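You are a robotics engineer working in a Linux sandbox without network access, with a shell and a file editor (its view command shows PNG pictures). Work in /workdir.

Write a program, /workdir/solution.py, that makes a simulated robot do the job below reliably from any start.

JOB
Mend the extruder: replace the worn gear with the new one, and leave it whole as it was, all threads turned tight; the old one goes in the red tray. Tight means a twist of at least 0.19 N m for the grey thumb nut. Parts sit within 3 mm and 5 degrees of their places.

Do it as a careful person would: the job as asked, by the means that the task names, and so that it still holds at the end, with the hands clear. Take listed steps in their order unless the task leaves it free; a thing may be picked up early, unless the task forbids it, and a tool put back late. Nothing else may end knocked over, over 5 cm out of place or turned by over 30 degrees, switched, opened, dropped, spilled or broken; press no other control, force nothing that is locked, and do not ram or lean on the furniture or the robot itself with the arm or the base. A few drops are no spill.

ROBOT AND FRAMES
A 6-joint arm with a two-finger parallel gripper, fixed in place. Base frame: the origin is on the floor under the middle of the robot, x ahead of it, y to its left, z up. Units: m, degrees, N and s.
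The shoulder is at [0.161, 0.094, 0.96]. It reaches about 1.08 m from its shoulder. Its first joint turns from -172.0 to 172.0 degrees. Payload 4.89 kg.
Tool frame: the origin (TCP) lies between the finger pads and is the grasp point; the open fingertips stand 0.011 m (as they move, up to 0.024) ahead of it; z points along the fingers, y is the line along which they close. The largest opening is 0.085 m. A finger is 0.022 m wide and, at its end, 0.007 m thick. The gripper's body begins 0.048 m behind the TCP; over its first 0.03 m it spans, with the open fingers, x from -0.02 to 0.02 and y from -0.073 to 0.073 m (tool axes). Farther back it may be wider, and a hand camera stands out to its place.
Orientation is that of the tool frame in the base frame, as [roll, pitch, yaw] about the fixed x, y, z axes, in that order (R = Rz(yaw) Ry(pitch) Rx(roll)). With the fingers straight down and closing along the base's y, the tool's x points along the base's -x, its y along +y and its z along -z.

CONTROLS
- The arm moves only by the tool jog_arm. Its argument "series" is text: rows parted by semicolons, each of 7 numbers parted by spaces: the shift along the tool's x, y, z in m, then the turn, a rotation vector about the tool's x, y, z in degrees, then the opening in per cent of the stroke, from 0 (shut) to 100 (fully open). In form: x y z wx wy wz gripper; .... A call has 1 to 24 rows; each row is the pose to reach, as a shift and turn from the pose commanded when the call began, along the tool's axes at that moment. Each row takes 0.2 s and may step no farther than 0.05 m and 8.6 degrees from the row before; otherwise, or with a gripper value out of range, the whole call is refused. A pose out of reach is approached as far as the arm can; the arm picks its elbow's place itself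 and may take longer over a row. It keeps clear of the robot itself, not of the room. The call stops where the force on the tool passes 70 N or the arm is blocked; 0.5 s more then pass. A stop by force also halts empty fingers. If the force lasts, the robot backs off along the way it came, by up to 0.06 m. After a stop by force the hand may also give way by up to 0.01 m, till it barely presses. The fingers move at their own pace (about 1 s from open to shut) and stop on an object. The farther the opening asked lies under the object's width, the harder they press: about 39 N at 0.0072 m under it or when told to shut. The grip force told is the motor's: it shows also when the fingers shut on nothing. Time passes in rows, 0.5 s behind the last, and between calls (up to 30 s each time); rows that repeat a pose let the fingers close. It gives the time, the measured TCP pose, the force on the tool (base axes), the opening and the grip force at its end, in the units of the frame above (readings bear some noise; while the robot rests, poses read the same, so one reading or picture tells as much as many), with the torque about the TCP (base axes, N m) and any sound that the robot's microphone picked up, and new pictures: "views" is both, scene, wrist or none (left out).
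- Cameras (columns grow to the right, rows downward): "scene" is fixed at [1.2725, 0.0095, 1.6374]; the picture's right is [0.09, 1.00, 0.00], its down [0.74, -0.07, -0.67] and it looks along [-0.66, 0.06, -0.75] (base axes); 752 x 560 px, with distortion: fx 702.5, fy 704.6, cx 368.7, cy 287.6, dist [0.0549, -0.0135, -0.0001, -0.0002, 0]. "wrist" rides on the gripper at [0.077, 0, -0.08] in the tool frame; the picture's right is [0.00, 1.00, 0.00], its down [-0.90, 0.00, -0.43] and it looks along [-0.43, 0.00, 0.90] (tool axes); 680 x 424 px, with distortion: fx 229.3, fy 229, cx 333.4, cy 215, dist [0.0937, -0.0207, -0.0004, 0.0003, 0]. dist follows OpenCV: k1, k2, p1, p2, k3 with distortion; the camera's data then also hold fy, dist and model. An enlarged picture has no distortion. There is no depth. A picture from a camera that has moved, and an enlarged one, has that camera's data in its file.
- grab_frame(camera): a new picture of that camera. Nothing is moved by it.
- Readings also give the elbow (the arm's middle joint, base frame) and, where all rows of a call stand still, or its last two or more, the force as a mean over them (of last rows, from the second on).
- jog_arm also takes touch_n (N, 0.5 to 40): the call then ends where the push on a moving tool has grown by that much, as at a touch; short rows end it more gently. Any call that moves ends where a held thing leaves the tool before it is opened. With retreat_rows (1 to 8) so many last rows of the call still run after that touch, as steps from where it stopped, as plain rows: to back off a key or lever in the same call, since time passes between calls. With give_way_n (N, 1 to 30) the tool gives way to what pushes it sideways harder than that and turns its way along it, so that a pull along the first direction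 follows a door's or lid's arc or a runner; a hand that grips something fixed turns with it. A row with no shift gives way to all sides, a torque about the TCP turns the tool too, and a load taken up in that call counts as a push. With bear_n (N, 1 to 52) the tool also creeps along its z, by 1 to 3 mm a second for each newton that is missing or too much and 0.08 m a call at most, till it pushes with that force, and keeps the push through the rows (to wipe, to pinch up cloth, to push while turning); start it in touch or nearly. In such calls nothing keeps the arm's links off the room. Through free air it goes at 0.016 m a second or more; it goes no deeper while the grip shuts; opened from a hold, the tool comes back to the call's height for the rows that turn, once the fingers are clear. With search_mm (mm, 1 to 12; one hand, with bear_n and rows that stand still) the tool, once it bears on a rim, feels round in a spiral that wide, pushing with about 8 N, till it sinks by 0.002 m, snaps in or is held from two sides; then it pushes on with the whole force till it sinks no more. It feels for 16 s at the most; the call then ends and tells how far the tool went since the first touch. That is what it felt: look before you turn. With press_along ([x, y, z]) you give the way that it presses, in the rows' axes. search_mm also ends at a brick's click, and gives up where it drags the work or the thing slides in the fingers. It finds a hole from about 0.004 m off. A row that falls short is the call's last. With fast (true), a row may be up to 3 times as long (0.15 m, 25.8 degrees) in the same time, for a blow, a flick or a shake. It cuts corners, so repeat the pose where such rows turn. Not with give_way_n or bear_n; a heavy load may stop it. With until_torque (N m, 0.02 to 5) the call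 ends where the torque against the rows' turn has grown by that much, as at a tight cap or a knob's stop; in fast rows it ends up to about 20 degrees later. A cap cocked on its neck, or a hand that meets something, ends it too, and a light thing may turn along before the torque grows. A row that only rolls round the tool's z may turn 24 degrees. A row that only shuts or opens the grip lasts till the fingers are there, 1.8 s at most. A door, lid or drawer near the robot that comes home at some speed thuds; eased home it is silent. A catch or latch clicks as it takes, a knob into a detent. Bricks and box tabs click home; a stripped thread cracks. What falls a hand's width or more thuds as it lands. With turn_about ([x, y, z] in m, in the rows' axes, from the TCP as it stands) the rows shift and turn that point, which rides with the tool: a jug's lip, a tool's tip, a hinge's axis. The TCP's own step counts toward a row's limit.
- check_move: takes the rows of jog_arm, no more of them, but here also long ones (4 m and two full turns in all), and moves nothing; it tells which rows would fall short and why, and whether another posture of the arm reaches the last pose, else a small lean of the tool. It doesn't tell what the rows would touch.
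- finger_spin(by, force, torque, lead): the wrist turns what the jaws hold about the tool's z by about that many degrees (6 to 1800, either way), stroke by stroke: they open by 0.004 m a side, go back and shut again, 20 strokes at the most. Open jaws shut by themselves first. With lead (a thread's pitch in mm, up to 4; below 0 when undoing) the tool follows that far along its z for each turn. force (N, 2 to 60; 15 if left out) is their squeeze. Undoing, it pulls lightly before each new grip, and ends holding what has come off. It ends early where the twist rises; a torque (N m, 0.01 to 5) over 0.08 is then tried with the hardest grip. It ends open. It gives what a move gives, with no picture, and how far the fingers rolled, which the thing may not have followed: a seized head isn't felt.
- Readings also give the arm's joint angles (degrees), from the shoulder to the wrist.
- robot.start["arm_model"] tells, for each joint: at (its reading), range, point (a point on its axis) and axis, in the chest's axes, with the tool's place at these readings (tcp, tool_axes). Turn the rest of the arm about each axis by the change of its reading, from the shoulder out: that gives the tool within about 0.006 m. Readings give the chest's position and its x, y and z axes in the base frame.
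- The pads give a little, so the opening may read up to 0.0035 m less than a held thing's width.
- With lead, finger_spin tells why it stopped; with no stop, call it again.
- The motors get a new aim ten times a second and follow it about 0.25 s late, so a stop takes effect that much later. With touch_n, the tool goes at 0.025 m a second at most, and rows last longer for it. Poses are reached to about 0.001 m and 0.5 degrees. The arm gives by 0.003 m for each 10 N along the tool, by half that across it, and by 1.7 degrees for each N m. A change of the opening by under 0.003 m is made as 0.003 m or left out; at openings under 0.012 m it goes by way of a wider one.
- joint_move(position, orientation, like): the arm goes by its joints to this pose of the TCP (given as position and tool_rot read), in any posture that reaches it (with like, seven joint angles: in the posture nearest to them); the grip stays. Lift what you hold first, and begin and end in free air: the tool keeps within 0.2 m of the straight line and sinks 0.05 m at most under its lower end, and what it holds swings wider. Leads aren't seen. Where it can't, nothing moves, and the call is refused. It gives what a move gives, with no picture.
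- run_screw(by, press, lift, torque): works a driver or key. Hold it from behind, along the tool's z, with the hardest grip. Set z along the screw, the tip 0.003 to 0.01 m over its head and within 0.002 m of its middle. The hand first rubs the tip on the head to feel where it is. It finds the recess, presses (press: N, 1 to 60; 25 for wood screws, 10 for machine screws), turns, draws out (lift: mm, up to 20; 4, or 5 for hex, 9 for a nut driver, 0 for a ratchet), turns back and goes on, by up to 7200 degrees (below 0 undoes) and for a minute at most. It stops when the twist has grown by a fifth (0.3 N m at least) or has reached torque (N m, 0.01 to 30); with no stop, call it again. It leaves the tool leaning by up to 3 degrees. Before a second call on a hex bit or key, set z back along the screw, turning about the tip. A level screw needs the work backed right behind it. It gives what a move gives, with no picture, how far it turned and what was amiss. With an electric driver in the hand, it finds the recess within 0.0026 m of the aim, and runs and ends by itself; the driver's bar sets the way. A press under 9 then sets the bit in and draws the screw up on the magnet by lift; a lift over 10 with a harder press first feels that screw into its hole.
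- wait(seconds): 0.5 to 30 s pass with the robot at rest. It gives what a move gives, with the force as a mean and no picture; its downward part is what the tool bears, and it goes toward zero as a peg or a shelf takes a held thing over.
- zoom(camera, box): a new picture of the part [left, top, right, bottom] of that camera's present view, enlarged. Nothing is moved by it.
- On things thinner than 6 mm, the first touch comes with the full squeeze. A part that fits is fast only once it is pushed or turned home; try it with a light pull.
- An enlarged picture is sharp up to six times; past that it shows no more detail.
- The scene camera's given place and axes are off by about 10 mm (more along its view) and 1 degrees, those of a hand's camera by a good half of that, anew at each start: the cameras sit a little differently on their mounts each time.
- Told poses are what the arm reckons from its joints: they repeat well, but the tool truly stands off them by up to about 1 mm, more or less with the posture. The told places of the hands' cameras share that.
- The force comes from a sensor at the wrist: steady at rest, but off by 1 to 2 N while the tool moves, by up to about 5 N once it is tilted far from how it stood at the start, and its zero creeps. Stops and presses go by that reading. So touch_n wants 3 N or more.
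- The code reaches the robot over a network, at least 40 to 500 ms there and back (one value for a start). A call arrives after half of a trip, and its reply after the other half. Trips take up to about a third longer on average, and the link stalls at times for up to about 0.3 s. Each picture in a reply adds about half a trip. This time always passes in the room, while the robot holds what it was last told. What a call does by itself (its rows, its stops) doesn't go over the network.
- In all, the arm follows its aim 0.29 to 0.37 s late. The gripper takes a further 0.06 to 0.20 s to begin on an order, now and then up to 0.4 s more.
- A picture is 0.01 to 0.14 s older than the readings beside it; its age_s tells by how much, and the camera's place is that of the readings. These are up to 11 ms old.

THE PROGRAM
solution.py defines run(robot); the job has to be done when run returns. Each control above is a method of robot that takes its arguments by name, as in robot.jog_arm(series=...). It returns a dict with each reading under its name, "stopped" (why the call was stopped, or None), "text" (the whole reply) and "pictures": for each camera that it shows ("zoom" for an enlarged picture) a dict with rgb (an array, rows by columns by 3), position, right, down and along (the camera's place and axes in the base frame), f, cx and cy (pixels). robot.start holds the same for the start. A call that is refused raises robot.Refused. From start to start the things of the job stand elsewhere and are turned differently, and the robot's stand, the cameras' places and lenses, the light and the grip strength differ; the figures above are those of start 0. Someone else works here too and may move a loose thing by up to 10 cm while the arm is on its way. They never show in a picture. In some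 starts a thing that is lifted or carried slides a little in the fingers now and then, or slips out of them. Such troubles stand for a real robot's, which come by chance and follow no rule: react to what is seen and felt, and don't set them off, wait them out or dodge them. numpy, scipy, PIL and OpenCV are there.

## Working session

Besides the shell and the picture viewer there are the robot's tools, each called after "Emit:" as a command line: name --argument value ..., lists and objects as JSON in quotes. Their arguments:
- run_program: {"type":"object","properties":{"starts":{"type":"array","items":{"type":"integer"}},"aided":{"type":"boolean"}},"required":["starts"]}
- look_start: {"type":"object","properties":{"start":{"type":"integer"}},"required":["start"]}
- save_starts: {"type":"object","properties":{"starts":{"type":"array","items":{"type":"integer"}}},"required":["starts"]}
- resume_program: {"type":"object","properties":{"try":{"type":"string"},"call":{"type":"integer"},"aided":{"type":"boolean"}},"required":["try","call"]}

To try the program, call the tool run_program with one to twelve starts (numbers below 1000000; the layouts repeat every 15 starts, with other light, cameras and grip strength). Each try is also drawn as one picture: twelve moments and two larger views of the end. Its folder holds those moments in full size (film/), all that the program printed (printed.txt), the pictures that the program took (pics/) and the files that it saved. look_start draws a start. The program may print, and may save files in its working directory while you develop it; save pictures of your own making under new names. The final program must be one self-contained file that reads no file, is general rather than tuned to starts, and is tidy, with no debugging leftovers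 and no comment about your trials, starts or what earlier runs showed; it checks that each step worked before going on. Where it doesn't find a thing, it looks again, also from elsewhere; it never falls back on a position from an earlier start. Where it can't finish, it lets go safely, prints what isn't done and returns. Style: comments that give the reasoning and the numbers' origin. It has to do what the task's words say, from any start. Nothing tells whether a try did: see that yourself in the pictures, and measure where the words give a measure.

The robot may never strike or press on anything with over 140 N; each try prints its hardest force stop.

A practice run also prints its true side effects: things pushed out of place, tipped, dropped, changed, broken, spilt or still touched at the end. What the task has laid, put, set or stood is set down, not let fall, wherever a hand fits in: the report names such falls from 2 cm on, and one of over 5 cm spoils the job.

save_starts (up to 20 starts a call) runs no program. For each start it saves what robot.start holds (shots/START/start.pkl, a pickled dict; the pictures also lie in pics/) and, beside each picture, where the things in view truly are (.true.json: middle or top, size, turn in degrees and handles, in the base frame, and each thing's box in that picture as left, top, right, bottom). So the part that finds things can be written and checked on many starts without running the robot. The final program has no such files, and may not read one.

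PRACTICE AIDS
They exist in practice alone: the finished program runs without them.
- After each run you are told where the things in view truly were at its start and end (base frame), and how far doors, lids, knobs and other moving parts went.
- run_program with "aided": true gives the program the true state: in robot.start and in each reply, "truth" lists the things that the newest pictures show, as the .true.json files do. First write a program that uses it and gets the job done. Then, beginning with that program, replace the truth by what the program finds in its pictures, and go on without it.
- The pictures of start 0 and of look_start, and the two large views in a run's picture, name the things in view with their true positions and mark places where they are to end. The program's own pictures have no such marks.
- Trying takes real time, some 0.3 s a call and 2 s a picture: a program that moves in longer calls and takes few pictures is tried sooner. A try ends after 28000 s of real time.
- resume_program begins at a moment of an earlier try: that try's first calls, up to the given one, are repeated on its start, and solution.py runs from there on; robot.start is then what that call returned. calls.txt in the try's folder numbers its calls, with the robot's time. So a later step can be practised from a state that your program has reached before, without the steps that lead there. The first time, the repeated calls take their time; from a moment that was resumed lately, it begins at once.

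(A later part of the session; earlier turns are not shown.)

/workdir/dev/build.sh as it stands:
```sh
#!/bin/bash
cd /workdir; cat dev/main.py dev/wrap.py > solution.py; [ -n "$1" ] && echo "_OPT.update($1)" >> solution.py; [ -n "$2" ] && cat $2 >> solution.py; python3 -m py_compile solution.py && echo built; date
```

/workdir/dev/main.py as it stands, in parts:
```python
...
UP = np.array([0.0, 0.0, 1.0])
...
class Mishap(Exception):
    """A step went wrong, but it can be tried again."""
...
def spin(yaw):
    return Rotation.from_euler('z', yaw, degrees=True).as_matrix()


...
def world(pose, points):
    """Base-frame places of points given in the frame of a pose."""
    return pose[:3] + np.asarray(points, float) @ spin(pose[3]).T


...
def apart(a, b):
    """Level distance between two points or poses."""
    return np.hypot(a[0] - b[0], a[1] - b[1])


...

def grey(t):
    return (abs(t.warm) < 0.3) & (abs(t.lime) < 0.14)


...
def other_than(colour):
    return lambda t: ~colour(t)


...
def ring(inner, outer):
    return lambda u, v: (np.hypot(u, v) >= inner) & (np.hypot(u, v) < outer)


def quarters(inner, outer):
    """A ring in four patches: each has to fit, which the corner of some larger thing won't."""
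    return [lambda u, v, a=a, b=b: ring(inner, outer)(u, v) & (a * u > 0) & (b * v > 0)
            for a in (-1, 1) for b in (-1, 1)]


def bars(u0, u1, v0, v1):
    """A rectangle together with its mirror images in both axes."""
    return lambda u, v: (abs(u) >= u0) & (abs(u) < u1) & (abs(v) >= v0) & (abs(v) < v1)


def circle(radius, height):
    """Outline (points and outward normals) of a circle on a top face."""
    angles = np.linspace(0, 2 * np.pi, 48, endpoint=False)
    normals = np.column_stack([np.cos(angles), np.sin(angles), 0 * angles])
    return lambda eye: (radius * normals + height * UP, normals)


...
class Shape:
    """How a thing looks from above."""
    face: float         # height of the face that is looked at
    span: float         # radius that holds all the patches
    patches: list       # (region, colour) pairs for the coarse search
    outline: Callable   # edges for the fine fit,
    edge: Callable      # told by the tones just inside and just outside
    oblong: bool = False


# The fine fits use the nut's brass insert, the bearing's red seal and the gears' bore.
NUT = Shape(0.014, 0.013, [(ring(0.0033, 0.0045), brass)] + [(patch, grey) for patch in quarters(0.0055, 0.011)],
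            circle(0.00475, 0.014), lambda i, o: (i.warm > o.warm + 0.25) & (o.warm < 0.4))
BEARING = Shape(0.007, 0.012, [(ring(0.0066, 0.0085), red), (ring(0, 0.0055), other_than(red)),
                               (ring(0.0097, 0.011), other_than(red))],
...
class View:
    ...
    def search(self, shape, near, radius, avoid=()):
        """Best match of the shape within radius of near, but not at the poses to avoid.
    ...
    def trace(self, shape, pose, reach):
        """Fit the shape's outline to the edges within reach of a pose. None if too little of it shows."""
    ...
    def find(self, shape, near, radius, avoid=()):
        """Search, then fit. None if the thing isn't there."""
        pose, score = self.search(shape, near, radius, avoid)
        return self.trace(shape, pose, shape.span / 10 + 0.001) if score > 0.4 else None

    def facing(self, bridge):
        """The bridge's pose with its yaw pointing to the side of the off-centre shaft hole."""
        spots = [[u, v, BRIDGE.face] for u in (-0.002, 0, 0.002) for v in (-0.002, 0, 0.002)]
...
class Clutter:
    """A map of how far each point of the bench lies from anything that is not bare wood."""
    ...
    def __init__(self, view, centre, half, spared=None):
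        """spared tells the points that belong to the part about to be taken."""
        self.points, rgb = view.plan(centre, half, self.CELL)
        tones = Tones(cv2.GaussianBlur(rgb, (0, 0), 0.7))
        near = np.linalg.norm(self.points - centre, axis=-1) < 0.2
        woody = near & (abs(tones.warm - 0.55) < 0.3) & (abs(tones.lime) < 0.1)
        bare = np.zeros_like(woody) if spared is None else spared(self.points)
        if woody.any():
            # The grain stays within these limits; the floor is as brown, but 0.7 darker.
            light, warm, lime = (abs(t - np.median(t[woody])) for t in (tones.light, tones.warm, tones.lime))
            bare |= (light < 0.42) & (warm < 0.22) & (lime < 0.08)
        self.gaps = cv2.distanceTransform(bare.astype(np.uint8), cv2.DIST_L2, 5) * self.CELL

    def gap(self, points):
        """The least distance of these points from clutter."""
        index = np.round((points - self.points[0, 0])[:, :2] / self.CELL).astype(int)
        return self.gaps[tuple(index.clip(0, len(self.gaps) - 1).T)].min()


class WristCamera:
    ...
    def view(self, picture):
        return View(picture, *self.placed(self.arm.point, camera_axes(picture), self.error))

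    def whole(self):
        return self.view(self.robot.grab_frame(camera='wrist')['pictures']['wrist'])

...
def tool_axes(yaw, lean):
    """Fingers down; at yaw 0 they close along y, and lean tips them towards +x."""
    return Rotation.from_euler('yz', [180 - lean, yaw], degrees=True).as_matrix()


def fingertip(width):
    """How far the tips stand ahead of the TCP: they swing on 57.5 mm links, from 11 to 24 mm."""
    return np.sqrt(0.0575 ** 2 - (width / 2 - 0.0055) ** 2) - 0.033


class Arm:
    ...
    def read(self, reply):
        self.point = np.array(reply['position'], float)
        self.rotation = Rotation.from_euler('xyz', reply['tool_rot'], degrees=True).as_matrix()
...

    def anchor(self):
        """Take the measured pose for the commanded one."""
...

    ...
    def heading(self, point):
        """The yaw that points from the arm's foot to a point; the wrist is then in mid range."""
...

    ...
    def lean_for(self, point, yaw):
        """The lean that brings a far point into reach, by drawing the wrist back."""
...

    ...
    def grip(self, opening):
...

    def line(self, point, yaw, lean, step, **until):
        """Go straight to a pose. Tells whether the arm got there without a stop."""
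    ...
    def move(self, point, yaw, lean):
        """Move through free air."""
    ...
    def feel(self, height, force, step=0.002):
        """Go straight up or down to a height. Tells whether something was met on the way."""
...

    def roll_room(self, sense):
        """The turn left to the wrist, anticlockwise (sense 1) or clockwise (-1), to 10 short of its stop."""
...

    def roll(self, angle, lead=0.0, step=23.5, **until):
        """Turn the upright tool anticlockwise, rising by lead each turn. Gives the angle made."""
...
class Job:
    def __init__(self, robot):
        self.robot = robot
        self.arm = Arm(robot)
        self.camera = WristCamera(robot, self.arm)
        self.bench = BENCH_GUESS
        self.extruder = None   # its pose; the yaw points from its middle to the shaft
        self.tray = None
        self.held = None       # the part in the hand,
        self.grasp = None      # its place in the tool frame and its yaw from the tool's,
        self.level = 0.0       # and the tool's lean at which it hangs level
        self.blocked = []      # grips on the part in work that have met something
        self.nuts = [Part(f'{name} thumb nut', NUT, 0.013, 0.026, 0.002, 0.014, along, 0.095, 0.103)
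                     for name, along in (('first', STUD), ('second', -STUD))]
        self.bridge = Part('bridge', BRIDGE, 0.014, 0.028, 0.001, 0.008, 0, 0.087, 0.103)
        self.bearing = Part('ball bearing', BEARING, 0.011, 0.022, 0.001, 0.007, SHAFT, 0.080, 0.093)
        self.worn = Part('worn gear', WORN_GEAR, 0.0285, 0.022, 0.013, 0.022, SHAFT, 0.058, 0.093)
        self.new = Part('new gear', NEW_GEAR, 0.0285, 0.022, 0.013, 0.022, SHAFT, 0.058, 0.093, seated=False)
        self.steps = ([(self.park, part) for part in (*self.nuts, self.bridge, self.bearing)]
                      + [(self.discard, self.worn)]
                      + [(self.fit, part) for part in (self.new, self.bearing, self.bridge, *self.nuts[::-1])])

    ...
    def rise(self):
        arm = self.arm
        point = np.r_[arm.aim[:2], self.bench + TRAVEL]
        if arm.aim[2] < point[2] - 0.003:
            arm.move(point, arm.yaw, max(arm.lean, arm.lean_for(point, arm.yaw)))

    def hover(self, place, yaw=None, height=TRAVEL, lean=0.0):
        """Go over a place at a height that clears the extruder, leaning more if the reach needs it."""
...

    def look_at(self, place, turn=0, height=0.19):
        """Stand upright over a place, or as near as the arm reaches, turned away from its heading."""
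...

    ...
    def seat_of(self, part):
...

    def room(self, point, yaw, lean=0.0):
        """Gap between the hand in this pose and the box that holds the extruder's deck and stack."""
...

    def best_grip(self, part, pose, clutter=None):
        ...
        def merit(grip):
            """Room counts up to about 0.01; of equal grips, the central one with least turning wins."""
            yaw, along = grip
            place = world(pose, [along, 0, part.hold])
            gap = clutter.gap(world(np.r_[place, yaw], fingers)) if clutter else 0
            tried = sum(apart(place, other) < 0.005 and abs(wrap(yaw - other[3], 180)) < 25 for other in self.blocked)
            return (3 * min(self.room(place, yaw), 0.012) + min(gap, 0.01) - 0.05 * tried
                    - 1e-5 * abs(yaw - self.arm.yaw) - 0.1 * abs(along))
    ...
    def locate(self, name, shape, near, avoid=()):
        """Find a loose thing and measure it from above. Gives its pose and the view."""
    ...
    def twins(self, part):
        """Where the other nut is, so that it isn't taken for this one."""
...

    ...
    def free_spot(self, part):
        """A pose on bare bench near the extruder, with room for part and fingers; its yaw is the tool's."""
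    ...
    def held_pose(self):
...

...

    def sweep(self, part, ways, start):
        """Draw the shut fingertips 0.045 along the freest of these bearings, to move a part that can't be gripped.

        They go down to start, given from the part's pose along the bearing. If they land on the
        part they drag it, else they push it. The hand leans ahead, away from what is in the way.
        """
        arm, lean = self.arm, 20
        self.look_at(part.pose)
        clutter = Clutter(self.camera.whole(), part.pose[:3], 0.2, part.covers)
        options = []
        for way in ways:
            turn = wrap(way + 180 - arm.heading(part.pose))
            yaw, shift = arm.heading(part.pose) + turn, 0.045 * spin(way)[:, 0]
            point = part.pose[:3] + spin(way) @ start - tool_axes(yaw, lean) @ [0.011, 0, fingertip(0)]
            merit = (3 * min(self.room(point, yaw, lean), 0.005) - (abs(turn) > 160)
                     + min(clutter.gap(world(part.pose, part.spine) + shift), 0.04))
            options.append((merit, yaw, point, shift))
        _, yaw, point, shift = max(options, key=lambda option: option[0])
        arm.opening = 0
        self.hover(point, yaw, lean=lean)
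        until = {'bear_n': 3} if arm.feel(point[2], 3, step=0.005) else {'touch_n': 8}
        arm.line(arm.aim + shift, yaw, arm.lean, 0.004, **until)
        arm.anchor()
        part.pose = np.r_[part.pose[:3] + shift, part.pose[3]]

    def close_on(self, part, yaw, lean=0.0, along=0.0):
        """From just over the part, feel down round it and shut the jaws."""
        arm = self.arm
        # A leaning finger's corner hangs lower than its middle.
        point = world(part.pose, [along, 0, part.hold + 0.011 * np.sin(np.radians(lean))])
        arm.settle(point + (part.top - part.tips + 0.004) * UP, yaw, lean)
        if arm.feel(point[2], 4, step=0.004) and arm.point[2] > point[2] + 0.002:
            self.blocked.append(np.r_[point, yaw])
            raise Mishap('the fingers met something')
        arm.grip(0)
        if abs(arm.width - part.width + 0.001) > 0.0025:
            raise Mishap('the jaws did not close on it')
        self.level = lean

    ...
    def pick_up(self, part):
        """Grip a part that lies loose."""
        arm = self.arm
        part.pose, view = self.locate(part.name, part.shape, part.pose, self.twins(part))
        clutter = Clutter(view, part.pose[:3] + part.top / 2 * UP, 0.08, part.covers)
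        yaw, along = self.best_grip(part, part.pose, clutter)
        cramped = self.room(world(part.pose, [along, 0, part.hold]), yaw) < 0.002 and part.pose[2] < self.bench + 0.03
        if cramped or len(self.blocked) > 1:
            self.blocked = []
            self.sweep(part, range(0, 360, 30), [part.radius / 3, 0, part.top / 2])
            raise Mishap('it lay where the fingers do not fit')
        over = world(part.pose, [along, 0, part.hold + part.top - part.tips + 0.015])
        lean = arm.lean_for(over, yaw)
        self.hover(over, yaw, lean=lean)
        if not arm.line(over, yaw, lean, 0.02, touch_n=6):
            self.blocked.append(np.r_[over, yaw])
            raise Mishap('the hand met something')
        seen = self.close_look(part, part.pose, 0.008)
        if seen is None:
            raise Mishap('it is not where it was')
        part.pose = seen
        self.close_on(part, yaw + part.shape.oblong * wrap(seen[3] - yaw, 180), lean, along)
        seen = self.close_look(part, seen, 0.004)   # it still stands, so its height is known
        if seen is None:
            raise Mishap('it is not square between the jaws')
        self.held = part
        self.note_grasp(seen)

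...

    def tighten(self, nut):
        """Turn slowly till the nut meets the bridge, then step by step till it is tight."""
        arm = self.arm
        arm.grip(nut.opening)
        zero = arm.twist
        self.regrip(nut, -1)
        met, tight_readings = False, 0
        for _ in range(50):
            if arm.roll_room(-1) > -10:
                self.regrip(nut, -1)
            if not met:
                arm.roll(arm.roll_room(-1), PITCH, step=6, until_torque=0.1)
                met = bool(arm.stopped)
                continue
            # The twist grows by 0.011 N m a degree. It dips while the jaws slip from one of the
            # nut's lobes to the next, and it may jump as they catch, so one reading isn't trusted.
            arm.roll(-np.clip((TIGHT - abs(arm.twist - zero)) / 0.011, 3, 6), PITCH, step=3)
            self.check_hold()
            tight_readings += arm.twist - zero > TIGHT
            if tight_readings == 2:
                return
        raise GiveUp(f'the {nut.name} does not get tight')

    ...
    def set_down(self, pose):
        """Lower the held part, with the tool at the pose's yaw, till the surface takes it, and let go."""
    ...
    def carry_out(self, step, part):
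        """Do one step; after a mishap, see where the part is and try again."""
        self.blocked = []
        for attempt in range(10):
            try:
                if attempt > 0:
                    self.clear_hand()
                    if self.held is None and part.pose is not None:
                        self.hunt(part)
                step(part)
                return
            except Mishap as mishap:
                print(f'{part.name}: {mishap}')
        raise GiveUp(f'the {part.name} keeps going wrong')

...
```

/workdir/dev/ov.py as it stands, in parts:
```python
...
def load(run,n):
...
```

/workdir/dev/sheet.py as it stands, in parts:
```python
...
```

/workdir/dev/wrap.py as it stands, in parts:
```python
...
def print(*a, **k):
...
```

View /workdir/pics/a.png

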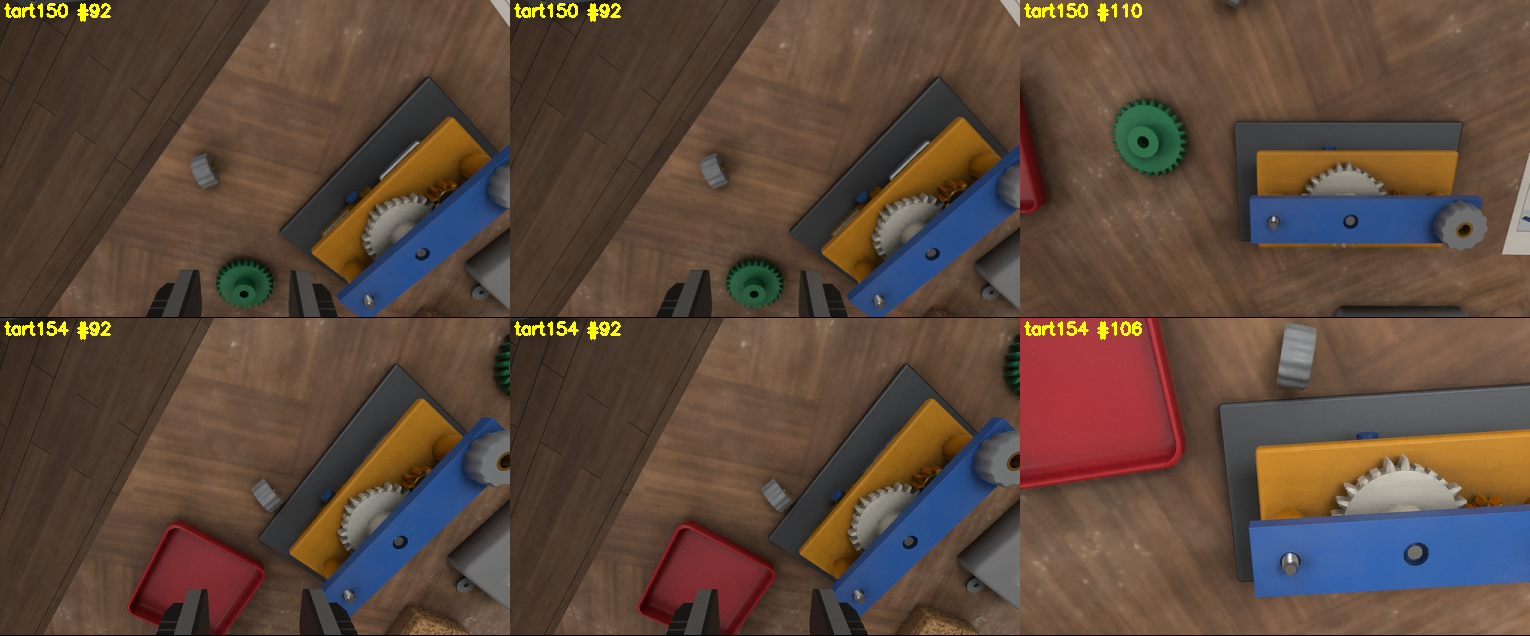

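```bash
cd /workdir; cp dev/main.py dev/main_v4a.py; python3 - <<'EOF'
import re
s=open('dev/main.py').read()
s=s.replace('''    outline: Callable   # edges for the fine fit,
    edge: Callable      # told by the tones just inside and just outside
    oblong: bool = False
''','''    outline: Callable = None   # edges for the fine fit,
    edge: Callable = None      # told by the tones just inside and just outside
    oblong: bool = False
''')
s=s.replace('''    face: float         # height of the face that is looked at
    span: float         # radius that holds all the patches
    patches: list       # (region, colour) pairs for the coarse search
''','''    face: float                # height of the face that is looked at
    span: float                # radius that holds all the patches
    patches: list              # (region, colour) pairs for the coarse search
''')
s=s.replace('''BEARING = Shape(0.007''','''# A dropped nut may stand on its rim, 0.014 long in the way of its axis (u) and 0.026 across.
NUT_ON_RIM = Shape(0.013, 0.019, [(bars(0, 0.006, 0, 0.005), grey), (bars(0, 0.006, 0.005, 0.012), grey),
                                  (bars(0.009, 0.015, 0.006, 0.012), other_than(grey)),
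                                  (bars(0.013, 0.018, 0, 0.006), other_than(grey)),
                                  (bars(0, 0.006, 0.015, 0.018), other_than(grey))], oblong=True)
BEARING = Shape(0.007''',1)
s=s.replace('''        pose, score = self.search(shape, near, radius, avoid)
        return self.trace(shape, pose, shape.span / 10 + 0.001) if score > 0.4 else None
''','''        pose, score = self.search(shape, near, radius, avoid)
        if score < 0.4:
            return None
        return self.trace(shape, pose, shape.span / 10 + 0.001) if shape.outline else pose
''')
open('dev/main.py','w').write(s)
EOF
cat > dev/t_rim.py <<'EOF'
import sys,pickle
sys.path.insert(0,'dev')
from ov import *
for run,tr in (('017_start150',(0.687,-0.029)),('017_start154',(0.804,-0.046))):
    log=pickle.load(open(f'runs/{run}/log.pkl','rb'))
    for n in sorted({e['call'] for e in log['vision'] if e['call']>87}):
        v,es=view(run,n,log); c=es[0]['args'][0].copy(); c[2]=0.8
        pose,sc=v.search(NUT_ON_RIM,c,0.12)
        print(run,n,pose.round(4),round(sc,2),'HIT' if apart(pose,tr)<0.01 else '')
EOF
python3 dev/t_rim.py
```

```text
017_start150 92 [ 6.854e-01 -2.930e-02  8.000e-01  5.500e+01] 0.99 HIT
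017_start150 94 [ 6.864e-01 -2.800e-02  8.000e-01  6.500e+01] 1.0 HIT
017_start150 96 [ 0.779 -0.021  0.8   15.   ] 0.55 
017_start150 98 [ 0.7815  0.1188  0.8    10.    ] 0.51 
017_start150 100 [ 0.779  -0.0202  0.8    15.    ] 0.52 
017_start150 102 [ 8.526e-01 -2.850e-02  8.000e-01 -8.000e+01] 0.56 
017_start150 106 [ 8.205e-01 -2.700e-02  8.000e-01 -7.000e+01] 0.5 
017_start150 108 [9.256e-01 4.730e-02 8.000e-01 6.000e+01] 0.77 
017_start150 110 [ 8.152e-01 -2.700e-02  8.000e-01 -7.000e+01] 0.46 
017_start150 111 [ 8.336e-01 -5.000e-03  8.000e-01 -5.500e+01] 0.39 
017_start150 113 [ 8.018e-01 -2.730e-02  8.000e-01 -8.500e+01] 0.94 
017_start150 115 [ 0.8689  0.1152  0.8    55.    ] 0.59 
017_start150 117 [ 7.736e-01 -7.830e-02  8.000e-01 -8.500e+01] 0.0 
017_start150 119 [  0.8662   0.0814   0.8    -20.    ] 0.39 
017_start150 121 [ 6.867e-01 -2.870e-02  8.000e-01  6.000e+01] 1.0 HIT
017_start150 123 [  0.8636  -0.0204   0.8    -20.    ] 0.41 
017_start150 125 [  0.6861  -0.0468   0.8    -45.    ] 0.0 
017_start150 127 [ 0.6783  0.2013  0.8    50.    ] 0.17 
017_start150 129 [  1.0375  -0.1145   0.8    -70.    ] 0.31 
017_start150 131 [  1.0185   0.2209   0.8    -50.    ] 0.31 
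017_start154 92 [ 8.031e-01 -4.740e-02  8.000e-01  7.000e+01] 0.91 HIT
017_start154 94 [ 8.032e-01 -4.580e-02  8.000e-01  7.500e+01] 0.78 HIT
017_start154 96 [ 8.031e-01 -4.740e-02  8.000e-01  8.000e+01] 1.0 HIT
017_start154 98 [ 8.036e-01 -4.510e-02  8.000e-01  7.000e+01] 0.96 HIT
017_start154 100 [ 8.028e-01 -4.800e-02  8.000e-01 -9.000e+01] 0.82 HIT
017_start154 102 [ 8.033e-01 -4.630e-02  8.000e-01  7.000e+01] 1.0 HIT
017_start154 106 [ 8.037e-01 -4.620e-02  8.000e-01  8.000e+01] 1.0 HIT
017_start154 108 [ 8.037e-01 -4.560e-02  8.000e-01  7.500e+01] 0.97 HIT
017_start154 110 [ 8.031e-01 -4.620e-02  8.000e-01  8.000e+01] 1.0 HIT
017_start154 111 [  0.8773   0.0292   0.8    -15.    ] 0.57 
017_start154 113 [  0.8684  -0.0946   0.8    -50.    ] 0.0 
017_start154 115 [  0.9141   0.0312   0.8    -20.    ] 0.37 
017_start154 117 [ 8.004e-01 -4.500e-02  8.000e-01 -8.000e+01] 0.51 HIT
017_start154 119 [ 1.0628e+00  6.0000e-03  8.0000e-01 -7.0000e+01] 0.41 
017_start154 121 [  0.6876  -0.2466   0.8    -75.    ] 0.0 
017_start154 123 [ 0.7624  0.1702  0.8    40.    ] 0.17 
017_start154 125 [  1.0349  -0.1314   0.8    -70.    ] 0.33 
017_start154 127 [ 9.15e-01  7.70e-02  8.00e-01 -8.50e+01] 0.27 
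```

```bash
cd /workdir; python3 - <<'EOF'
s=open('dev/main.py').read()
a=s.index('def quarters(inner, outer)'); b=s.index('def bars(')
s=s[:a]+s[b:]
s=s.replace('''def circle(radius, height):''','''def quarters(region, colour):
    """A patch cut in four: each has to fit, which the corner of some larger thing won't."""
    return [(lambda u, v, a=a, b=b: region(u, v) & (a * u > 0) & (b * v > 0), colour) for a in (-1, 1) for b in (-1, 1)]


def circle(radius, height):''',1)
s=s.replace("[(ring(0.0033, 0.0045), brass)] + [(patch, grey) for patch in quarters(0.0055, 0.011)],","[(ring(0.0033, 0.0045), brass), *quarters(ring(0.0055, 0.011), grey)],")
a=s.index('NUT_ON_RIM = '); b=s.index('BEARING = Shape(0.007')
s=s[:a]+'''NUT_ON_RIM = Shape(0.013, 0.02, [(bars(0, 0.006, 0, 0.012), grey), (bars(0, 0.006, 0.015, 0.018), wooden),
                                 *quarters(bars(0.01, 0.017, 0, 0.01), wooden)], oblong=True)
'''+s[b:]
s=s.replace('''def grey(t):''','''def wooden(t):
    return (abs(t.warm - 0.55) < 0.3) & (abs(t.lime) < 0.1)


def grey(t):''',1)
s=s.replace('''        near = np.linalg.norm(self.points - centre, axis=-1) < 0.2
        woody = near & (abs(tones.warm - 0.55) < 0.3) & (abs(tones.lime) < 0.1)
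''','''        woody = wooden(tones) & (np.linalg.norm(self.points - centre, axis=-1) < 0.2)
''')
open('dev/main.py','w').write(s)
EOF
sed -i "s/pose.round(4),round/' '.join('%.3f'%x for x in pose),round/" dev/t_rim.py; python3 dev/t_rim.py
```

```text
017_start150 92 0.686 -0.030 0.800 50.000 1.0 HIT
017_start150 94 0.687 -0.027 0.800 60.000 1.0 HIT
017_start150 96 0.921 -0.052 0.800 60.000 0.48 
017_start150 98 0.695 -0.030 0.800 -80.000 0.42 HIT
017_start150 100 0.923 0.009 0.800 60.000 0.46 
017_start150 102 0.772 0.129 0.800 55.000 0.23 
017_start150 106 0.774 -0.032 0.800 -45.000 0.22 
017_start150 108 0.921 0.043 0.800 -35.000 0.24 
017_start150 110 0.774 -0.032 0.800 -45.000 0.22 
017_start150 111 0.708 -0.042 0.800 85.000 0.35 
017_start150 113 0.866 -0.033 0.800 45.000 0.2 
017_start150 115 0.970 0.035 0.800 0.000 0.32 
017_start150 117 0.820 -0.046 0.800 0.000 0.07 
017_start150 119 0.876 0.192 0.800 45.000 0.23 
017_start150 121 0.687 -0.029 0.800 60.000 1.0 HIT
017_start150 123 1.041 0.056 0.800 -75.000 0.41 
017_start150 125 0.689 -0.049 0.800 10.000 0.1 
017_start150 127 0.770 0.133 0.800 45.000 0.23 
017_start150 129 1.031 -0.114 0.800 -85.000 0.25 
017_start150 131 1.084 0.104 0.800 25.000 0.45 
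017_start154 92 0.803 -0.048 0.800 70.000 0.95 HIT
017_start154 94 0.803 -0.046 0.800 80.000 0.82 HIT
017_start154 96 0.803 -0.048 0.800 70.000 1.0 HIT
017_start154 98 0.803 -0.045 0.800 70.000 0.99 HIT
017_start154 100 0.803 -0.048 0.800 75.000 0.74 HIT
017_start154 102 0.803 -0.046 0.800 70.000 1.0 HIT
017_start154 106 0.805 -0.046 0.800 60.000 0.85 HIT
017_start154 108 0.804 -0.045 0.800 75.000 1.0 HIT
017_start154 110 0.803 -0.046 0.800 80.000 1.0 HIT
017_start154 111 0.899 -0.062 0.800 -35.000 0.62 
017_start154 113 0.870 -0.096 0.800 0.000 0.06 
017_start154 115 0.960 0.154 0.800 40.000 0.23 
017_start154 117 0.800 -0.046 0.800 -80.000 0.56 HIT
017_start154 119 1.063 0.006 0.800 -65.000 0.54 
017_start154 121 0.683 -0.247 0.800 -65.000 0.01 
017_start154 123 0.756 0.164 0.800 -50.000 0.23 
017_start154 125 1.085 -0.151 0.800 -55.000 0.58 
017_start154 127 1.096 0.062 0.800 -15.000 0.47 
```

```bash
cd /workdir; python3 - <<'EOF'
s=open('dev/main.py').read()
s=s.replace('''        if score < 0.4:
            return None
        return self.trace(shape, pose, shape.span / 10 + 0.001) if shape.outline else pose
''','''        if shape.outline is None:   # with no fit to confirm it, the match has to be a good one
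            return pose if score > 0.7 else None
        return self.trace(shape, pose, shape.span / 10 + 0.001) if score > 0.4 else None
''')
a=s.index('    def sweep(self'); b=s.index('    def close_on(')
s=s[:a]+'''    def drag(self, part, bearings):
        """Shift a part that can't be gripped by 0.04, with the shut fingertips pressing lightly on it.

        It goes along that bearing which keeps it farthest from other things and the bench's edge.
        The hand leans by 20, away from the extruder, so that only one edge of the tips touches.
        """
        arm, lean = self.arm, 20
        self.look_at(part.pose)
        clutter = Clutter(self.camera.whole(), part.pose[:3], 0.2, part.covers)
        spine = world(part.pose, part.spine)
        shift = max((0.04 * spin(bearing)[:, 0] for bearing in bearings),
                    key=lambda way: sum(min(clutter.gap(spine + share * way), 0.05) for share in (0.4, 0.7, 1)))

        def tcp(yaw):
            return part.pose[:3] + part.top / 2 * UP - tool_axes(yaw, lean) @ [0.011, 0, fingertip(0)]

        yaw = max(arm.heading(part.pose) + np.array(sorted(range(-150, 151, 30), key=abs)),
                  key=lambda yaw: min(self.room(tcp(yaw), yaw, lean), self.room(tcp(yaw) + shift, yaw, lean), 0.01))
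        arm.opening = 0
        self.hover(tcp(yaw), yaw, lean=lean)
        if arm.feel(tcp(yaw)[2], 3, step=0.005):
            arm.line(arm.aim + shift, yaw, arm.lean, 0.004, bear_n=3)
            arm.anchor()
            part.pose = part.pose + np.r_[shift, 0]

'''+s[b:]
s=s.replace('''            self.blocked.append(np.r_[point, yaw])
''','')
s=s.replace('''        part.pose, view = self.locate(part.name, part.shape, part.pose, self.twins(part))
        clutter''','''        try:
            part.pose, view = self.locate(part.name, part.shape, part.pose, self.twins(part))
        except GiveUp:
            if part.shape is not NUT:
                raise
            part.pose, _ = self.locate(part.name, NUT_ON_RIM, part.pose, self.twins(part))
            self.drag(part, [part.pose[3], part.pose[3] + 180])   # along its axis, which tips it over
            raise Mishap('it stood on its rim')
        clutter''')
s=s.replace('''        if cramped or len(self.blocked) > 1:
            self.blocked = []
            self.sweep(part, range(0, 360, 30), [part.radius / 3, 0, part.top / 2])
''','''        if cramped or len(self.tried) > 1:
            self.tried = []
            self.drag(part, range(0, 360, 30))
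''')
s=s.replace('''        lean = arm.lean_for(over, yaw)
        self.hover(over, yaw, lean=lean)
        if not arm.line(over, yaw, lean, 0.02, touch_n=6):
            self.blocked.append(np.r_[over, yaw])
''','''        lean = arm.lean_for(over, yaw)
        self.tried.append(np.r_[over, yaw])
        self.hover(over, yaw, lean=lean)
        if not arm.line(over, yaw, lean, 0.02, touch_n=6):
''')
s=s.replace('''            raise Mishap('it is not square between the jaws')
        self.held = part
''','''            raise Mishap('it is not square between the jaws')
        self.held, self.tried = part, []
''')
s=s.replace("        self.blocked = []      # grips on the part in work that have met something","        self.tried = []        # grips that have failed on the part in work")
s=s.replace('''        self.blocked = []
        for attempt''','''        for attempt''')
s=s.replace("for other in self.blocked)","for other in self.tried)")
assert 'blocked' not in s, [l for l in s.split('\n') if 'blocked' in l]
open('dev/main.py','w').write(s)
EOF
python3 dev/mkresume.py 017_start157 305 3; dev/build.sh "" dev/x_resume.py
```

```text
7 bridge [0.8696, 0.0497, 0.8001, -89.8453] [0.7519, 0.1298, 0.8001, 90.2526]
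built
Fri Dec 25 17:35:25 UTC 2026
```

Emit:
resume_program --try "017_start157" --call 305

```text
start 157: the program ran to its end; ended at 1054 s after 289 calls; force stops 0; side effects: none; picture: runs/019_start157/film.png
truly, at the start (base frame, m): new gear middle [0.95, -0.254, 0.811], turned 155.0 degrees; blue bridge middle [0.87, 0.05, 0.891], turned -90.0 degrees; grey thumb nut middle [0.87, 0.104, 0.902], turned -90.0 degrees; grey thumb nut middle [0.87, -0.004, 0.902], turned -90.0 degrees; worn gear middle [0.87, 0.042, 0.869], turned -90.0 degrees; tray top [0.819, -0.14, 0.804], turned -99.0 degrees
truly, at the end (base frame, m): 
truly, parts that move: brass insert of the orange mount slides from 0 (shut) to 10 (open) mm: 0 at the start, 0 to 0 on the way, 0 at the end; kitchen scale tare button slides from 0 (shut) to 2 (open) mm: -0 at the start, -0 to -0 on the way, -0 at the end
#14 bridge: it lay where the fingers do not fit
#30 bridge: it lay where the fingers do not fit
#46 bridge: it lay where the fingers do not fit
#153 first thumb nut: the thread did not catch
#167 first thumb nut: the thread did not catch
#179 first thumb nut: the thread did not catch
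#191 first thumb nut: the thread did not catch
#207 first thumb nut: the thread did not catch
#218 first thumb nut: the thread did not catch
#231 first thumb nut: the thread did not catch
#246 first thumb nut: the thread did not catch
#260 first thumb nut: the thread did not catch
#276 first thumb nut: the thread did not catch
#276 Stopped: the first thumb nut keeps going wrong.
#288 Not done: fit the first thumb nut.
#288 END t=1054 calls=288
```

```bash
cd /workdir; grep -n 'fell\|DROP' runs/017_start157/trace.txt | cut -c1-200; grep -v 'search\|triangulate' runs/019_start157/trace.txt | awk '/carry_out fit second/,0' | cut -c1-200 | grep -v 'roll -[23]\|< roll -[456]\.' | head -120
```

```text
110:** DROP park first thumb nut f=0.90 [ 0.779 -0.008]
111:**   fell first thumb nut wrist [([0.87, 0.104, 0.902], 0, -90.0), ([0.762, -0.042, 0.807], 180, 92.0)]
345:** DROP fit ball bearing f=0.44 [ 0.791 -0.039]
346:**   fell ball bearing wrist [([0.791, -0.038, 0.803], 0, -84.0)]
424:** DROP fit bridge f=0.80 [0.846 0.071]
425:**   fell bridge wrist [([0.801, 0.046, 0.804], 0, 84.0)]
> carry_out fit second thumb nut  [#74 t=672]
 > fit second thumb nut  [#74 t=672]
  > take second thumb nut  [#74 t=672]
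   > pick_up second thumb nut  [#74 t=672]
    > locate second thumb nut NUT [0.7578 -0.0441 0.8001 -3.6212] ([0.7698 0.0159 0.8001 1.2783])  [#74 t=672]
     < trace NUT [0.7570 -0.0437 0.8001 0.0000] 0.0023 -> [0.7571 -0.0438 0.8001 0.0000] q=(48, 24.0, 0.01) pic#76
    < locate  -> ([0.7571 -0.0438 0.8001 0.0000],view)
    < best_grip second thumb nut [0.7571 -0.0438 0.8001 0.0000] view -> (-3.6029,0)
    > close_look second thumb nut [0.7571 -0.0438 0.8001 0.0000] 0.0080  [#78 t=683]
     < trace NUT [0.7576 -0.0437 0.8001 0.0000] 0.0023 -> [0.7579 -0.0439 0.8001 0.0000] q=(48, 24.0, 0.03) pic#79
    < close_look  -> [0.7579 -0.0439 0.8001 0.0000]
    > close_on second thumb nut -3.6029 0.0000 0  [#79 t=683]
     < settle [0.7579 -0.0439 0.8421] -3.6029 0.0000 -> None miss=[0.2416 0.4503 -0.0088]
     < feel 0.8261 4 -> False p=[0.7583 -0.0434 0.8265] tw=-0.02 w=0.0372 j6=-11 
    > close_look second thumb nut [0.7579 -0.0439 0.8001 0.0000] 0.0040  [#82 t=688]
     < trace NUT [0.7575 -0.0434 0.8001 0.0000] 0.0023 -> [0.7577 -0.0432 0.8001 0.0000] q=(48, 24.0, 0.03) pic#83
    < close_look  -> [0.7577 -0.0432 0.8001 0.0000]
  > has_slid   [#85 t=692]
   > close_look second thumb nut [0.8698 0.1027 0.9338 3.8000] 0.0040  [#85 t=692]
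    < trace NUT [0.8699 0.1028 0.9338 0.0000] 0.0023 -> [0.8698 0.1027 0.9338 0.0000] q=(48, 24.0, 0.02) pic#86
   < close_look  -> [0.8698 0.1027 0.9338 0.0000]
  < has_slid  -> False
  > sight_extruder   [#86 t=692]
   < trace DECK [0.8698 0.0493 0.8001 -89.8780] 0.0040 -> [0.8707 0.0501 0.8001 -89.8716] q=(46, 11.7, 0.16) pic#87
  > thread_on second thumb nut [0.8712 0.1041 0.9214] 0.1220  [#87 t=692]
   < settle [0.8712 0.1041 0.9334] 0.1220 0.0000 -> None miss=[0.4418 -0.2687 0.1995]
   < feel 0.9174 5 -> True p=[0.8717 0.1040 0.9278] tw=0.00 w=0.0260 j6=-2 stopped in row 7: the force on the tool changed by
  < thread_on  -> True
  > screw_on second thumb nut  [#94 t=702]
   < roll -167.5000 -> -167.5000 p=[0.8699 0.1042 0.9273] tw=0.02 w=0.0260 j6=165 
   > on_thread   [#95 t=704]
    > binds 0.0070  [#95 t=704]
     < feel 0.9343 3 0.0010 -> True p=[0.8704 0.1044 0.9273] tw=0.00 w=0.0260 j6=166 stopped in row 3: the force on the tool changed by
     < feel 0.9343 3 0.0010 -> True p=[0.8706 0.1045 0.9273] tw=-0.02 w=0.0260 j6=166 stopped in row 4: the force on the tool changed by
    < binds  -> True
   < on_thread  -> True
   < roll 330.1000 -> 330.1000 p=[0.8717 0.1040 0.9274] tw=-0.02 w=0.0376 j6=-165 
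   < roll 330.0000 -> 330.0000 p=[0.8719 0.1041 0.9266] tw=-0.02 w=0.0376 j6=-165 
   < roll 329.9000 -> 329.9000 p=[0.8719 0.1038 0.9259] tw=-0.01 w=0.0376 j6=-165 
   < roll 329.8000 -> 329.8000 p=[0.8715 0.1037 0.9243] tw=-0.02 w=0.0376 j6=-165 
   < roll 330.1000 -> 330.1000 p=[0.8716 0.1034 0.9239] tw=-0.01 w=0.0376 j6=-165 
   > tighten second thumb nut  [#117 t=762]
    < roll 330.2000 -> 330.2000 p=[0.8715 0.1038 0.9229] tw=-0.03 w=0.0376 j6=-165 
    < roll -186.2000 0.0010 -> -144.0000 p=[0.8716 0.1049 0.9225] tw=0.01 w=0.0260 j6=123 
    < roll -42.2000 0.0010 -> -42.2000 p=[0.8717 0.1047 0.9224] tw=0.04 w=0.0260 j6=165 
    < roll 329.9000 -> 329.9000 p=[0.8716 0.1040 0.9222] tw=-0.01 w=0.0376 j6=-165 
   !! #128 stopped in row 3: the torque grew by the amount asked; the commanded pose is now the measured one
  > let_go   [#132 t=798]
> carry_out fit first thumb nut  [#134 t=801]
 > fit first thumb nut  [#134 t=801]
  > take first thumb nut  [#134 t=801]
   > pick_up first thumb nut  [#134 t=801]
    > locate first thumb nut NUT [0.7698 0.0159 0.8001 1.2783] ([0.8706 0.1041 0.8951 -89.8716])  [#134 t=801]
     < trace NUT [0.7649 0.0175 0.8001 0.0000] 0.0023 -> [0.7648 0.0174 0.8001 0.0000] q=(48, 24.0, 0.01) pic#136
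    < locate  -> ([0.7648 0.0174 0.8001 0.0000],view)
    < best_grip first thumb nut [0.7648 0.0174 0.8001 0.0000] view -> (1.4043,0)
    > close_look first thumb nut [0.7648 0.0174 0.8001 0.0000] 0.0080  [#138 t=812]
     < trace NUT [0.7649 0.0175 0.8001 0.0000] 0.0023 -> [0.7649 0.0176 0.8001 0.0000] q=(48, 24.0, 0.02) pic#139
    < close_look  -> [0.7649 0.0176 0.8001 0.0000]
    > close_on first thumb nut 1.4043 0.0000 0  [#139 t=812]
     < settle [0.7649 0.0176 0.8421] 1.4043 0.0000 -> None miss=[0.1602 -0.3551 0.2912]
     < feel 0.8261 4 -> False p=[0.7653 0.0170 0.8259] tw=0.00 w=0.0376 j6=-11 
    > close_look first thumb nut [0.7649 0.0176 0.8001 0.0000] 0.0040  [#142 t=817]
     < trace NUT [0.7650 0.0172 0.8001 0.0000] 0.0023 -> [0.7649 0.0170 0.8001 0.0000] q=(48, 24.0, 0.02) pic#143
    < close_look  -> [0.7649 0.0170 0.8001 0.0000]
  > has_slid   [#145 t=820]
   > close_look first thumb nut [0.8705 -0.0041 0.9334 -1.3005] 0.0040  [#145 t=820]
    < trace NUT [0.8706 -0.0040 0.9334 0.0000] 0.0023 -> [0.8706 -0.0040 0.9334 0.0000] q=(48, 24.0, 0.02) pic#146
   < close_look  -> [0.8706 -0.0040 0.9334 0.0000]
  < has_slid  -> False
  > sight_extruder   [#146 t=820]
   < trace DECK [0.8707 0.0501 0.8001 -89.8716] 0.0040 -> [0.8715 0.0504 0.8001 -90.6184] q=(46, 11.7, 0.07) pic#147
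  > thread_on first thumb nut [0.8713 -0.0037 0.9210] 0.1284  [#147 t=820]
   < settle [0.8713 -0.0037 0.9330] 0.1284 0.0000 -> None miss=[-0.1660 0.2664 0.1010]
   < feel 0.9170 5 -> True p=[0.8712 -0.0034 0.9219] tw=-0.01 w=0.0260 j6=-10 stopped in row 9: the force on the tool changed by
  < thread_on  -> True
  > screw_on first thumb nut  [#150 t=825]
   < roll -174.9000 -> -174.9000 p=[0.8701 -0.0035 0.9215] tw=0.00 w=0.0256 j6=165 
   > on_thread   [#151 t=828]
    > binds 0.0070  [#151 t=828]
     < feel 0.9285 3 0.0010 -> True p=[0.8702 -0.0036 0.9234] tw=-0.03 w=0.0256 j6=166 stopped in row 8: the force on the tool changed by
     < feel 0.9285 3 0.0010 -> False p=[0.8701 -0.0036 0.9274] tw=-0.03 w=0.0256 j6=165 
    < binds  -> False
   < on_thread  -> False
** first thumb nut: the thread did not catch
 > clear_hand   [#153 t=832]
 > fit first thumb nut  [#155 t=834]
  > take first thumb nut  [#155 t=834]
  > has_slid   [#157 t=841]
   > close_look first thumb nut [0.8706 -0.0038 0.9340 -0.7997] 0.0040  [#157 t=841]
    < trace NUT [0.8707 -0.0038 0.9340 0.0000] 0.0023 -> [0.8707 -0.0039 0.9340 0.0000] q=(48, 24.0, 0.02) pic#158
   < close_look  -> [0.8707 -0.0039 0.9340 0.0000]
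  < has_slid  -> False
  > sight_extruder   [#158 t=841]
   < trace DECK [0.8715 0.0504 0.8001 -90.6184] 0.0040 -> [0.8713 0.0504 0.8001 -90.6029] q=(46, 11.7, 0.15) pic#159
  > thread_on first thumb nut [0.8711 -0.0036 0.9210] -0.6184  [#159 t=841]
   < settle [0.8711 -0.0036 0.9330] -0.6184 0.0000 -> None miss=[0.3376 -0.3681 0.4011]
   < feel 0.9170 5 -> True p=[0.8713 -0.0040 0.9212] tw=-0.01 w=0.0256 j6=-9 stopped in row 9: the force on the tool changed by
  < thread_on  -> True
  > screw_on first thumb nut  [#164 t=848]
   < roll -174.2000 -> -174.2000 p=[0.8701 -0.0036 0.9215] tw=0.01 w=0.0256 j6=165 
   > on_thread   [#165 t=851]
    > binds 0.0070  [#165 t=851]
     < feel 0.9285 3 0.0010 -> True p=[0.8702 -0.0036 0.9218] tw=-0.03 w=0.0256 j6=165 stopped in row 6: the force on the tool changed by
     < feel 0.9285 3 0.0010 -> False p=[0.8701 -0.0037 0.9272] tw=-0.02 w=0.0256 j6=165 
    < binds  -> False
   < on_thread  -> False
** first thumb nut: the thread did not catch
 > clear_hand   [#167 t=855]
 > fit first thumb nut  [#169 t=857]
  > take first thumb nut  [#169 t=857]
  > has_slid   [#171 t=864]
   > close_look first thumb nut [0.8706 -0.0036 0.9341 -0.1003] 0.0040  [#171 t=864]
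    < trace NUT [0.8706 -0.0035 0.9341 0.0000] 0.0023 -> [0.8707 -0.0036 0.9341 -0.0000] q=(48, 24.0, 0.02) pic#172
   < close_look  -> [0.8707 -0.0036 0.9341 -0.0000]
  < has_slid  -> False
  > sight_extruder   [#172 t=864]
   < trace DECK [0.8713 0.0504 0.8001 -90.6029] 0.0040 -> [0.8716 0.0505 0.8001 -90.5932] q=(46, 11.7, 0.19) pic#173
  > thread_on first thumb nut [0.8713 -0.0035 0.9210] -0.6029  [#173 t=864]
   < settle [0.8713 -0.0035 0.9330] -0.6029 0.0000 -> None miss=[0.0438 -0.5136 0.3014]
```

View /workdir/runs/019_start157/film.png

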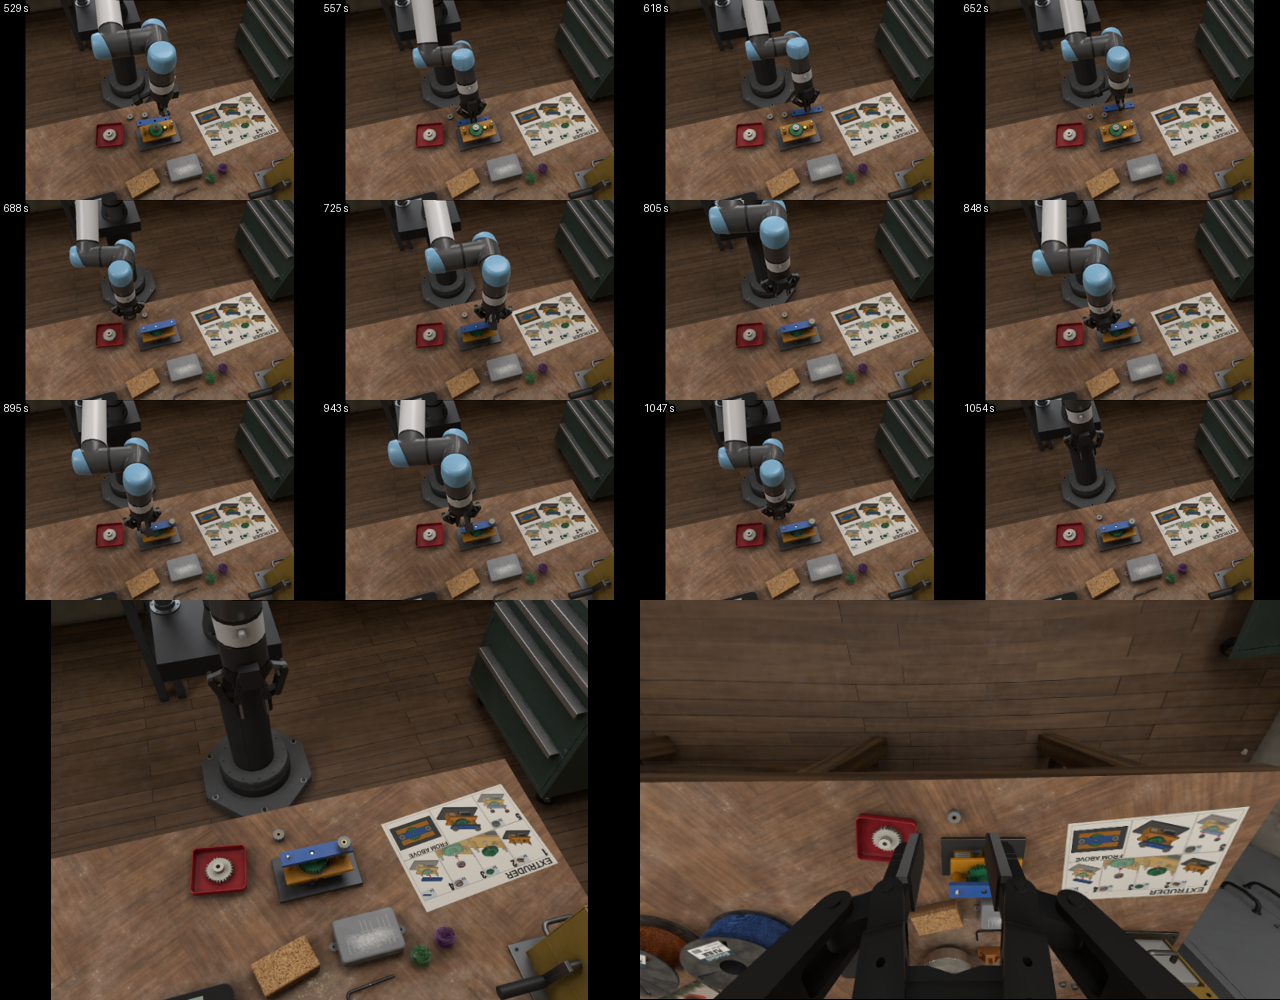

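```bash
cd /workdir; python3 - <<'EOF'
s=open('dev/main.py').read()
s=s.replace('''        arm = self.arm
        arm.roll(arm.roll_room(-1), bear_n=4)
''','''        arm = self.arm
        if self.held_pose()[2] < self.seat_of(nut)[2] + 0.003:   # no thread has held it up
            self.turn_over(nut)
            raise Mishap('it lay upside down')
        arm.roll(arm.roll_room(-1), bear_n=4)
''')
s=s.replace('''    def tighten(self, nut):''','''    def turn_over(self, nut):
        """Lay the held nut down the other way up; it looks alike from both sides, but threads from one.

        Gripped and let go at leans 75 apart, it is past the 62 from which it drops onto its rim, and
        a drag tips it the rest of the way. The hand leans towards the robot, where there is room.
        """
        arm = self.arm
        self.set_down(self.free_spot(nut))
        heading = arm.heading(nut.pose)
        for yaw, lean, opening in ((heading + 150, -48, 0), (heading, 27, nut.opening)):
            lowest = [np.copysign(0.011, lean), 0, fingertip(nut.width)]
            point = nut.pose[:3] + 0.0015 * UP - tool_axes(yaw, lean) @ lowest
            self.hover(point, yaw)
            arm.move(np.r_[point[:2], self.bench + 0.06], yaw, lean)
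            arm.feel(point[2], 3)
            arm.grip(opening)
        self.rise()
        nut.pose, _ = self.locate(nut.name, NUT_ON_RIM, nut.pose, self.twins(nut))
        self.drag(nut, [heading + 180])

    def tighten(self, nut):''')
open('dev/main.py','w').write(s)
EOF
grep -n 'resum\|^13[3-5] \|^20[0-9] ' runs/019_start157/calls.txt | head; wc -l runs/019_start157/calls.txt; sed -n 438,444p runs/019_start157/calls.txt | cut -c1-150; cat dev/x_resume.py | head -12 | cut -c1-400
```

```text
133:133 240.0 s jog_arm
134:134 241.9 s jog_arm
135:135 245.8 s jog_arm
200:200 372.8 s jog_arm
201:201 374.6 s jog_arm
202:202 377.0 s jog_arm
203:203 378.0 s jog_arm
204:204 380.1 s jog_arm
205:205 381.5 s jog_arm
206:206 383.3 s jog_arm
594 runs/019_start157/calls.txt
438 798.1 s jog_arm
439 799.8 s jog_arm
440 800.8 s jog_arm
441 805.4 s jog_arm
442 805.5 s zoom
443 806.7 s jog_arm
444 811.8 s jog_arm

def _survey(self):
    self.camera.error = np.array([0.0002685, -0.0008424, -0.0087384, 0.0005130890052356021, -0.0032478184991273995, 0.005947643979057592]); self.extruder = np.array([0.8696, 0.0497, 0.8001, -89.8453]); self.bench = self.extruder[2]
    poses = {'NEW_GEAR': [0.9474, -0.2475, 0.8001, 0.0], 'TRAY': [0.8184, -0.1348, 0.8001, 80.0], 'first thumb nut': [0.7698, 0.0159, 0.8001, 1.2783], 'second thumb nut': [0.7578, -0.0441, 0.8001, -3.6212], 'bridge': [0.7519, 0.1298, 0.8001, 90.2526], 'ball bearing': [0.7908, -0.038, 0.8001, -0.0], 'worn gear': [0.8183, -0.1399, 0.8041, 4.5428], 'new gear': [0.9502, -0.2541, 0.8001, 0.0]}
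    self.tray, self.new.pose = np.array(poses['TRAY']), np.array(poses['NEW_GEAR'])
    for step, part in self.steps[:7]: part.seated = step.__name__ == 'fit'
    for _, part in self.steps:
        if part.name in poses: part.pose = np.array(poses[part.name])
    self.steps = self.steps[7:10]; part = self.steps[0][1]; part.seated = False
    if part.pose is None: part.pose = self.seat_of(part)
    self.arm.opening = 0; self.clear_hand(); self.hunt(part)
Job.survey = _survey
```

```bash
cd /workdir; cat > dev/x_truth.py <<'EOF'

def _tell(job, what):
    t = job.robot.grab_frame(camera='wrist').get('truth') or []
    print(what, [(x['centre'], x.get('tilt')) for x in t if 'nut' in x['name']])
_drag = Job.drag
def _drag2(self, part, bearings):
    _tell(self, 'before drag'); _drag(self, part, bearings); self.rise(); _tell(self, 'after drag')
Job.drag = _drag2
EOF
sed -e 's/self.steps\[:7\]/self.steps[:9]/; s/self.steps\[7:10\]/self.steps[9:10]/; s/\[0.8696, 0.0497, 0.8001, -89.8453\]/[0.8707, 0.0501, 0.8001, -89.87]/; s/; self.hunt(part)//' dev/x_resume.py > dev/x_r2.py; cat dev/x_truth.py >> dev/x_r2.py; dev/build.sh "" dev/x_r2.py
```

```text
built
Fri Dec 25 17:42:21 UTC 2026
```

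Emit:
resume_program --try "019_start157" --call 440 --aided true

```text
start 157: the program ran to its end; ended at 1043 s after 130 calls; force stops 0; side effects: none; picture: runs/020_start157/film.png
truly, at the start (base frame, m): new gear middle [0.95, -0.254, 0.811], turned 155.0 degrees; blue bridge middle [0.87, 0.05, 0.891], turned -90.0 degrees; grey thumb nut middle [0.87, 0.104, 0.902], turned -90.0 degrees; grey thumb nut middle [0.87, -0.004, 0.902], turned -90.0 degrees; worn gear middle [0.87, 0.042, 0.869], turned -90.0 degrees; tray top [0.819, -0.14, 0.804], turned -99.0 degrees
truly, at the end (base frame, m): new gear middle [0.871, 0.042, 0.869], turned 177.0 degrees; blue bridge middle [0.871, 0.05, 0.891], turned -91.0 degrees; grey thumb nut middle [0.872, 0.104, 0.902], turned 41.0 degrees; grey thumb nut middle [0.87, -0.004, 0.902], turned -155.0 degrees; worn gear middle [0.819, -0.14, 0.815], turned -85.0 degrees; tray top [0.819, -0.14, 0.804], turned -99.0 degrees; extruder middle [0.871, 0.05, 0.851], turned -91.0 degrees; red tray middle [0.819, -0.14, 0.81], turned -99.0 degrees; grey printed cover middle [1.025, 0.11, 0.815], turned -90.0 degrees; sanding block middle [1.04, -0.05, 0.815], turned -75.0 degrees
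truly, parts that move: brass insert of the orange mount slides from 0 (shut) to 10 (open) mm: 0 at the start, 0 to 0 on the way, 0 at the end; scrap mill crank turns from 0 (shut) to 360 (open) degrees: 0 at the start, 0 to 0 on the way, 0 at the end; kitchen scale tare button slides from 0 (shut) to 2 (open) mm: -0 at the start, -0 to -0 on the way, -0 at the end
#48 before drag [([0.872, 0.104, 0.902], 0), ([0.779, -0.006, 0.813], 90)]
#55 after drag [([0.872, 0.104, 0.902], 0), ([0.764, -0.006, 0.807], 0)]
#55 first thumb nut: it lay upside down
#129 The new gear is in, both nuts are tight and the worn gear lies in the tray.
#129 END t=1043 calls=129
```

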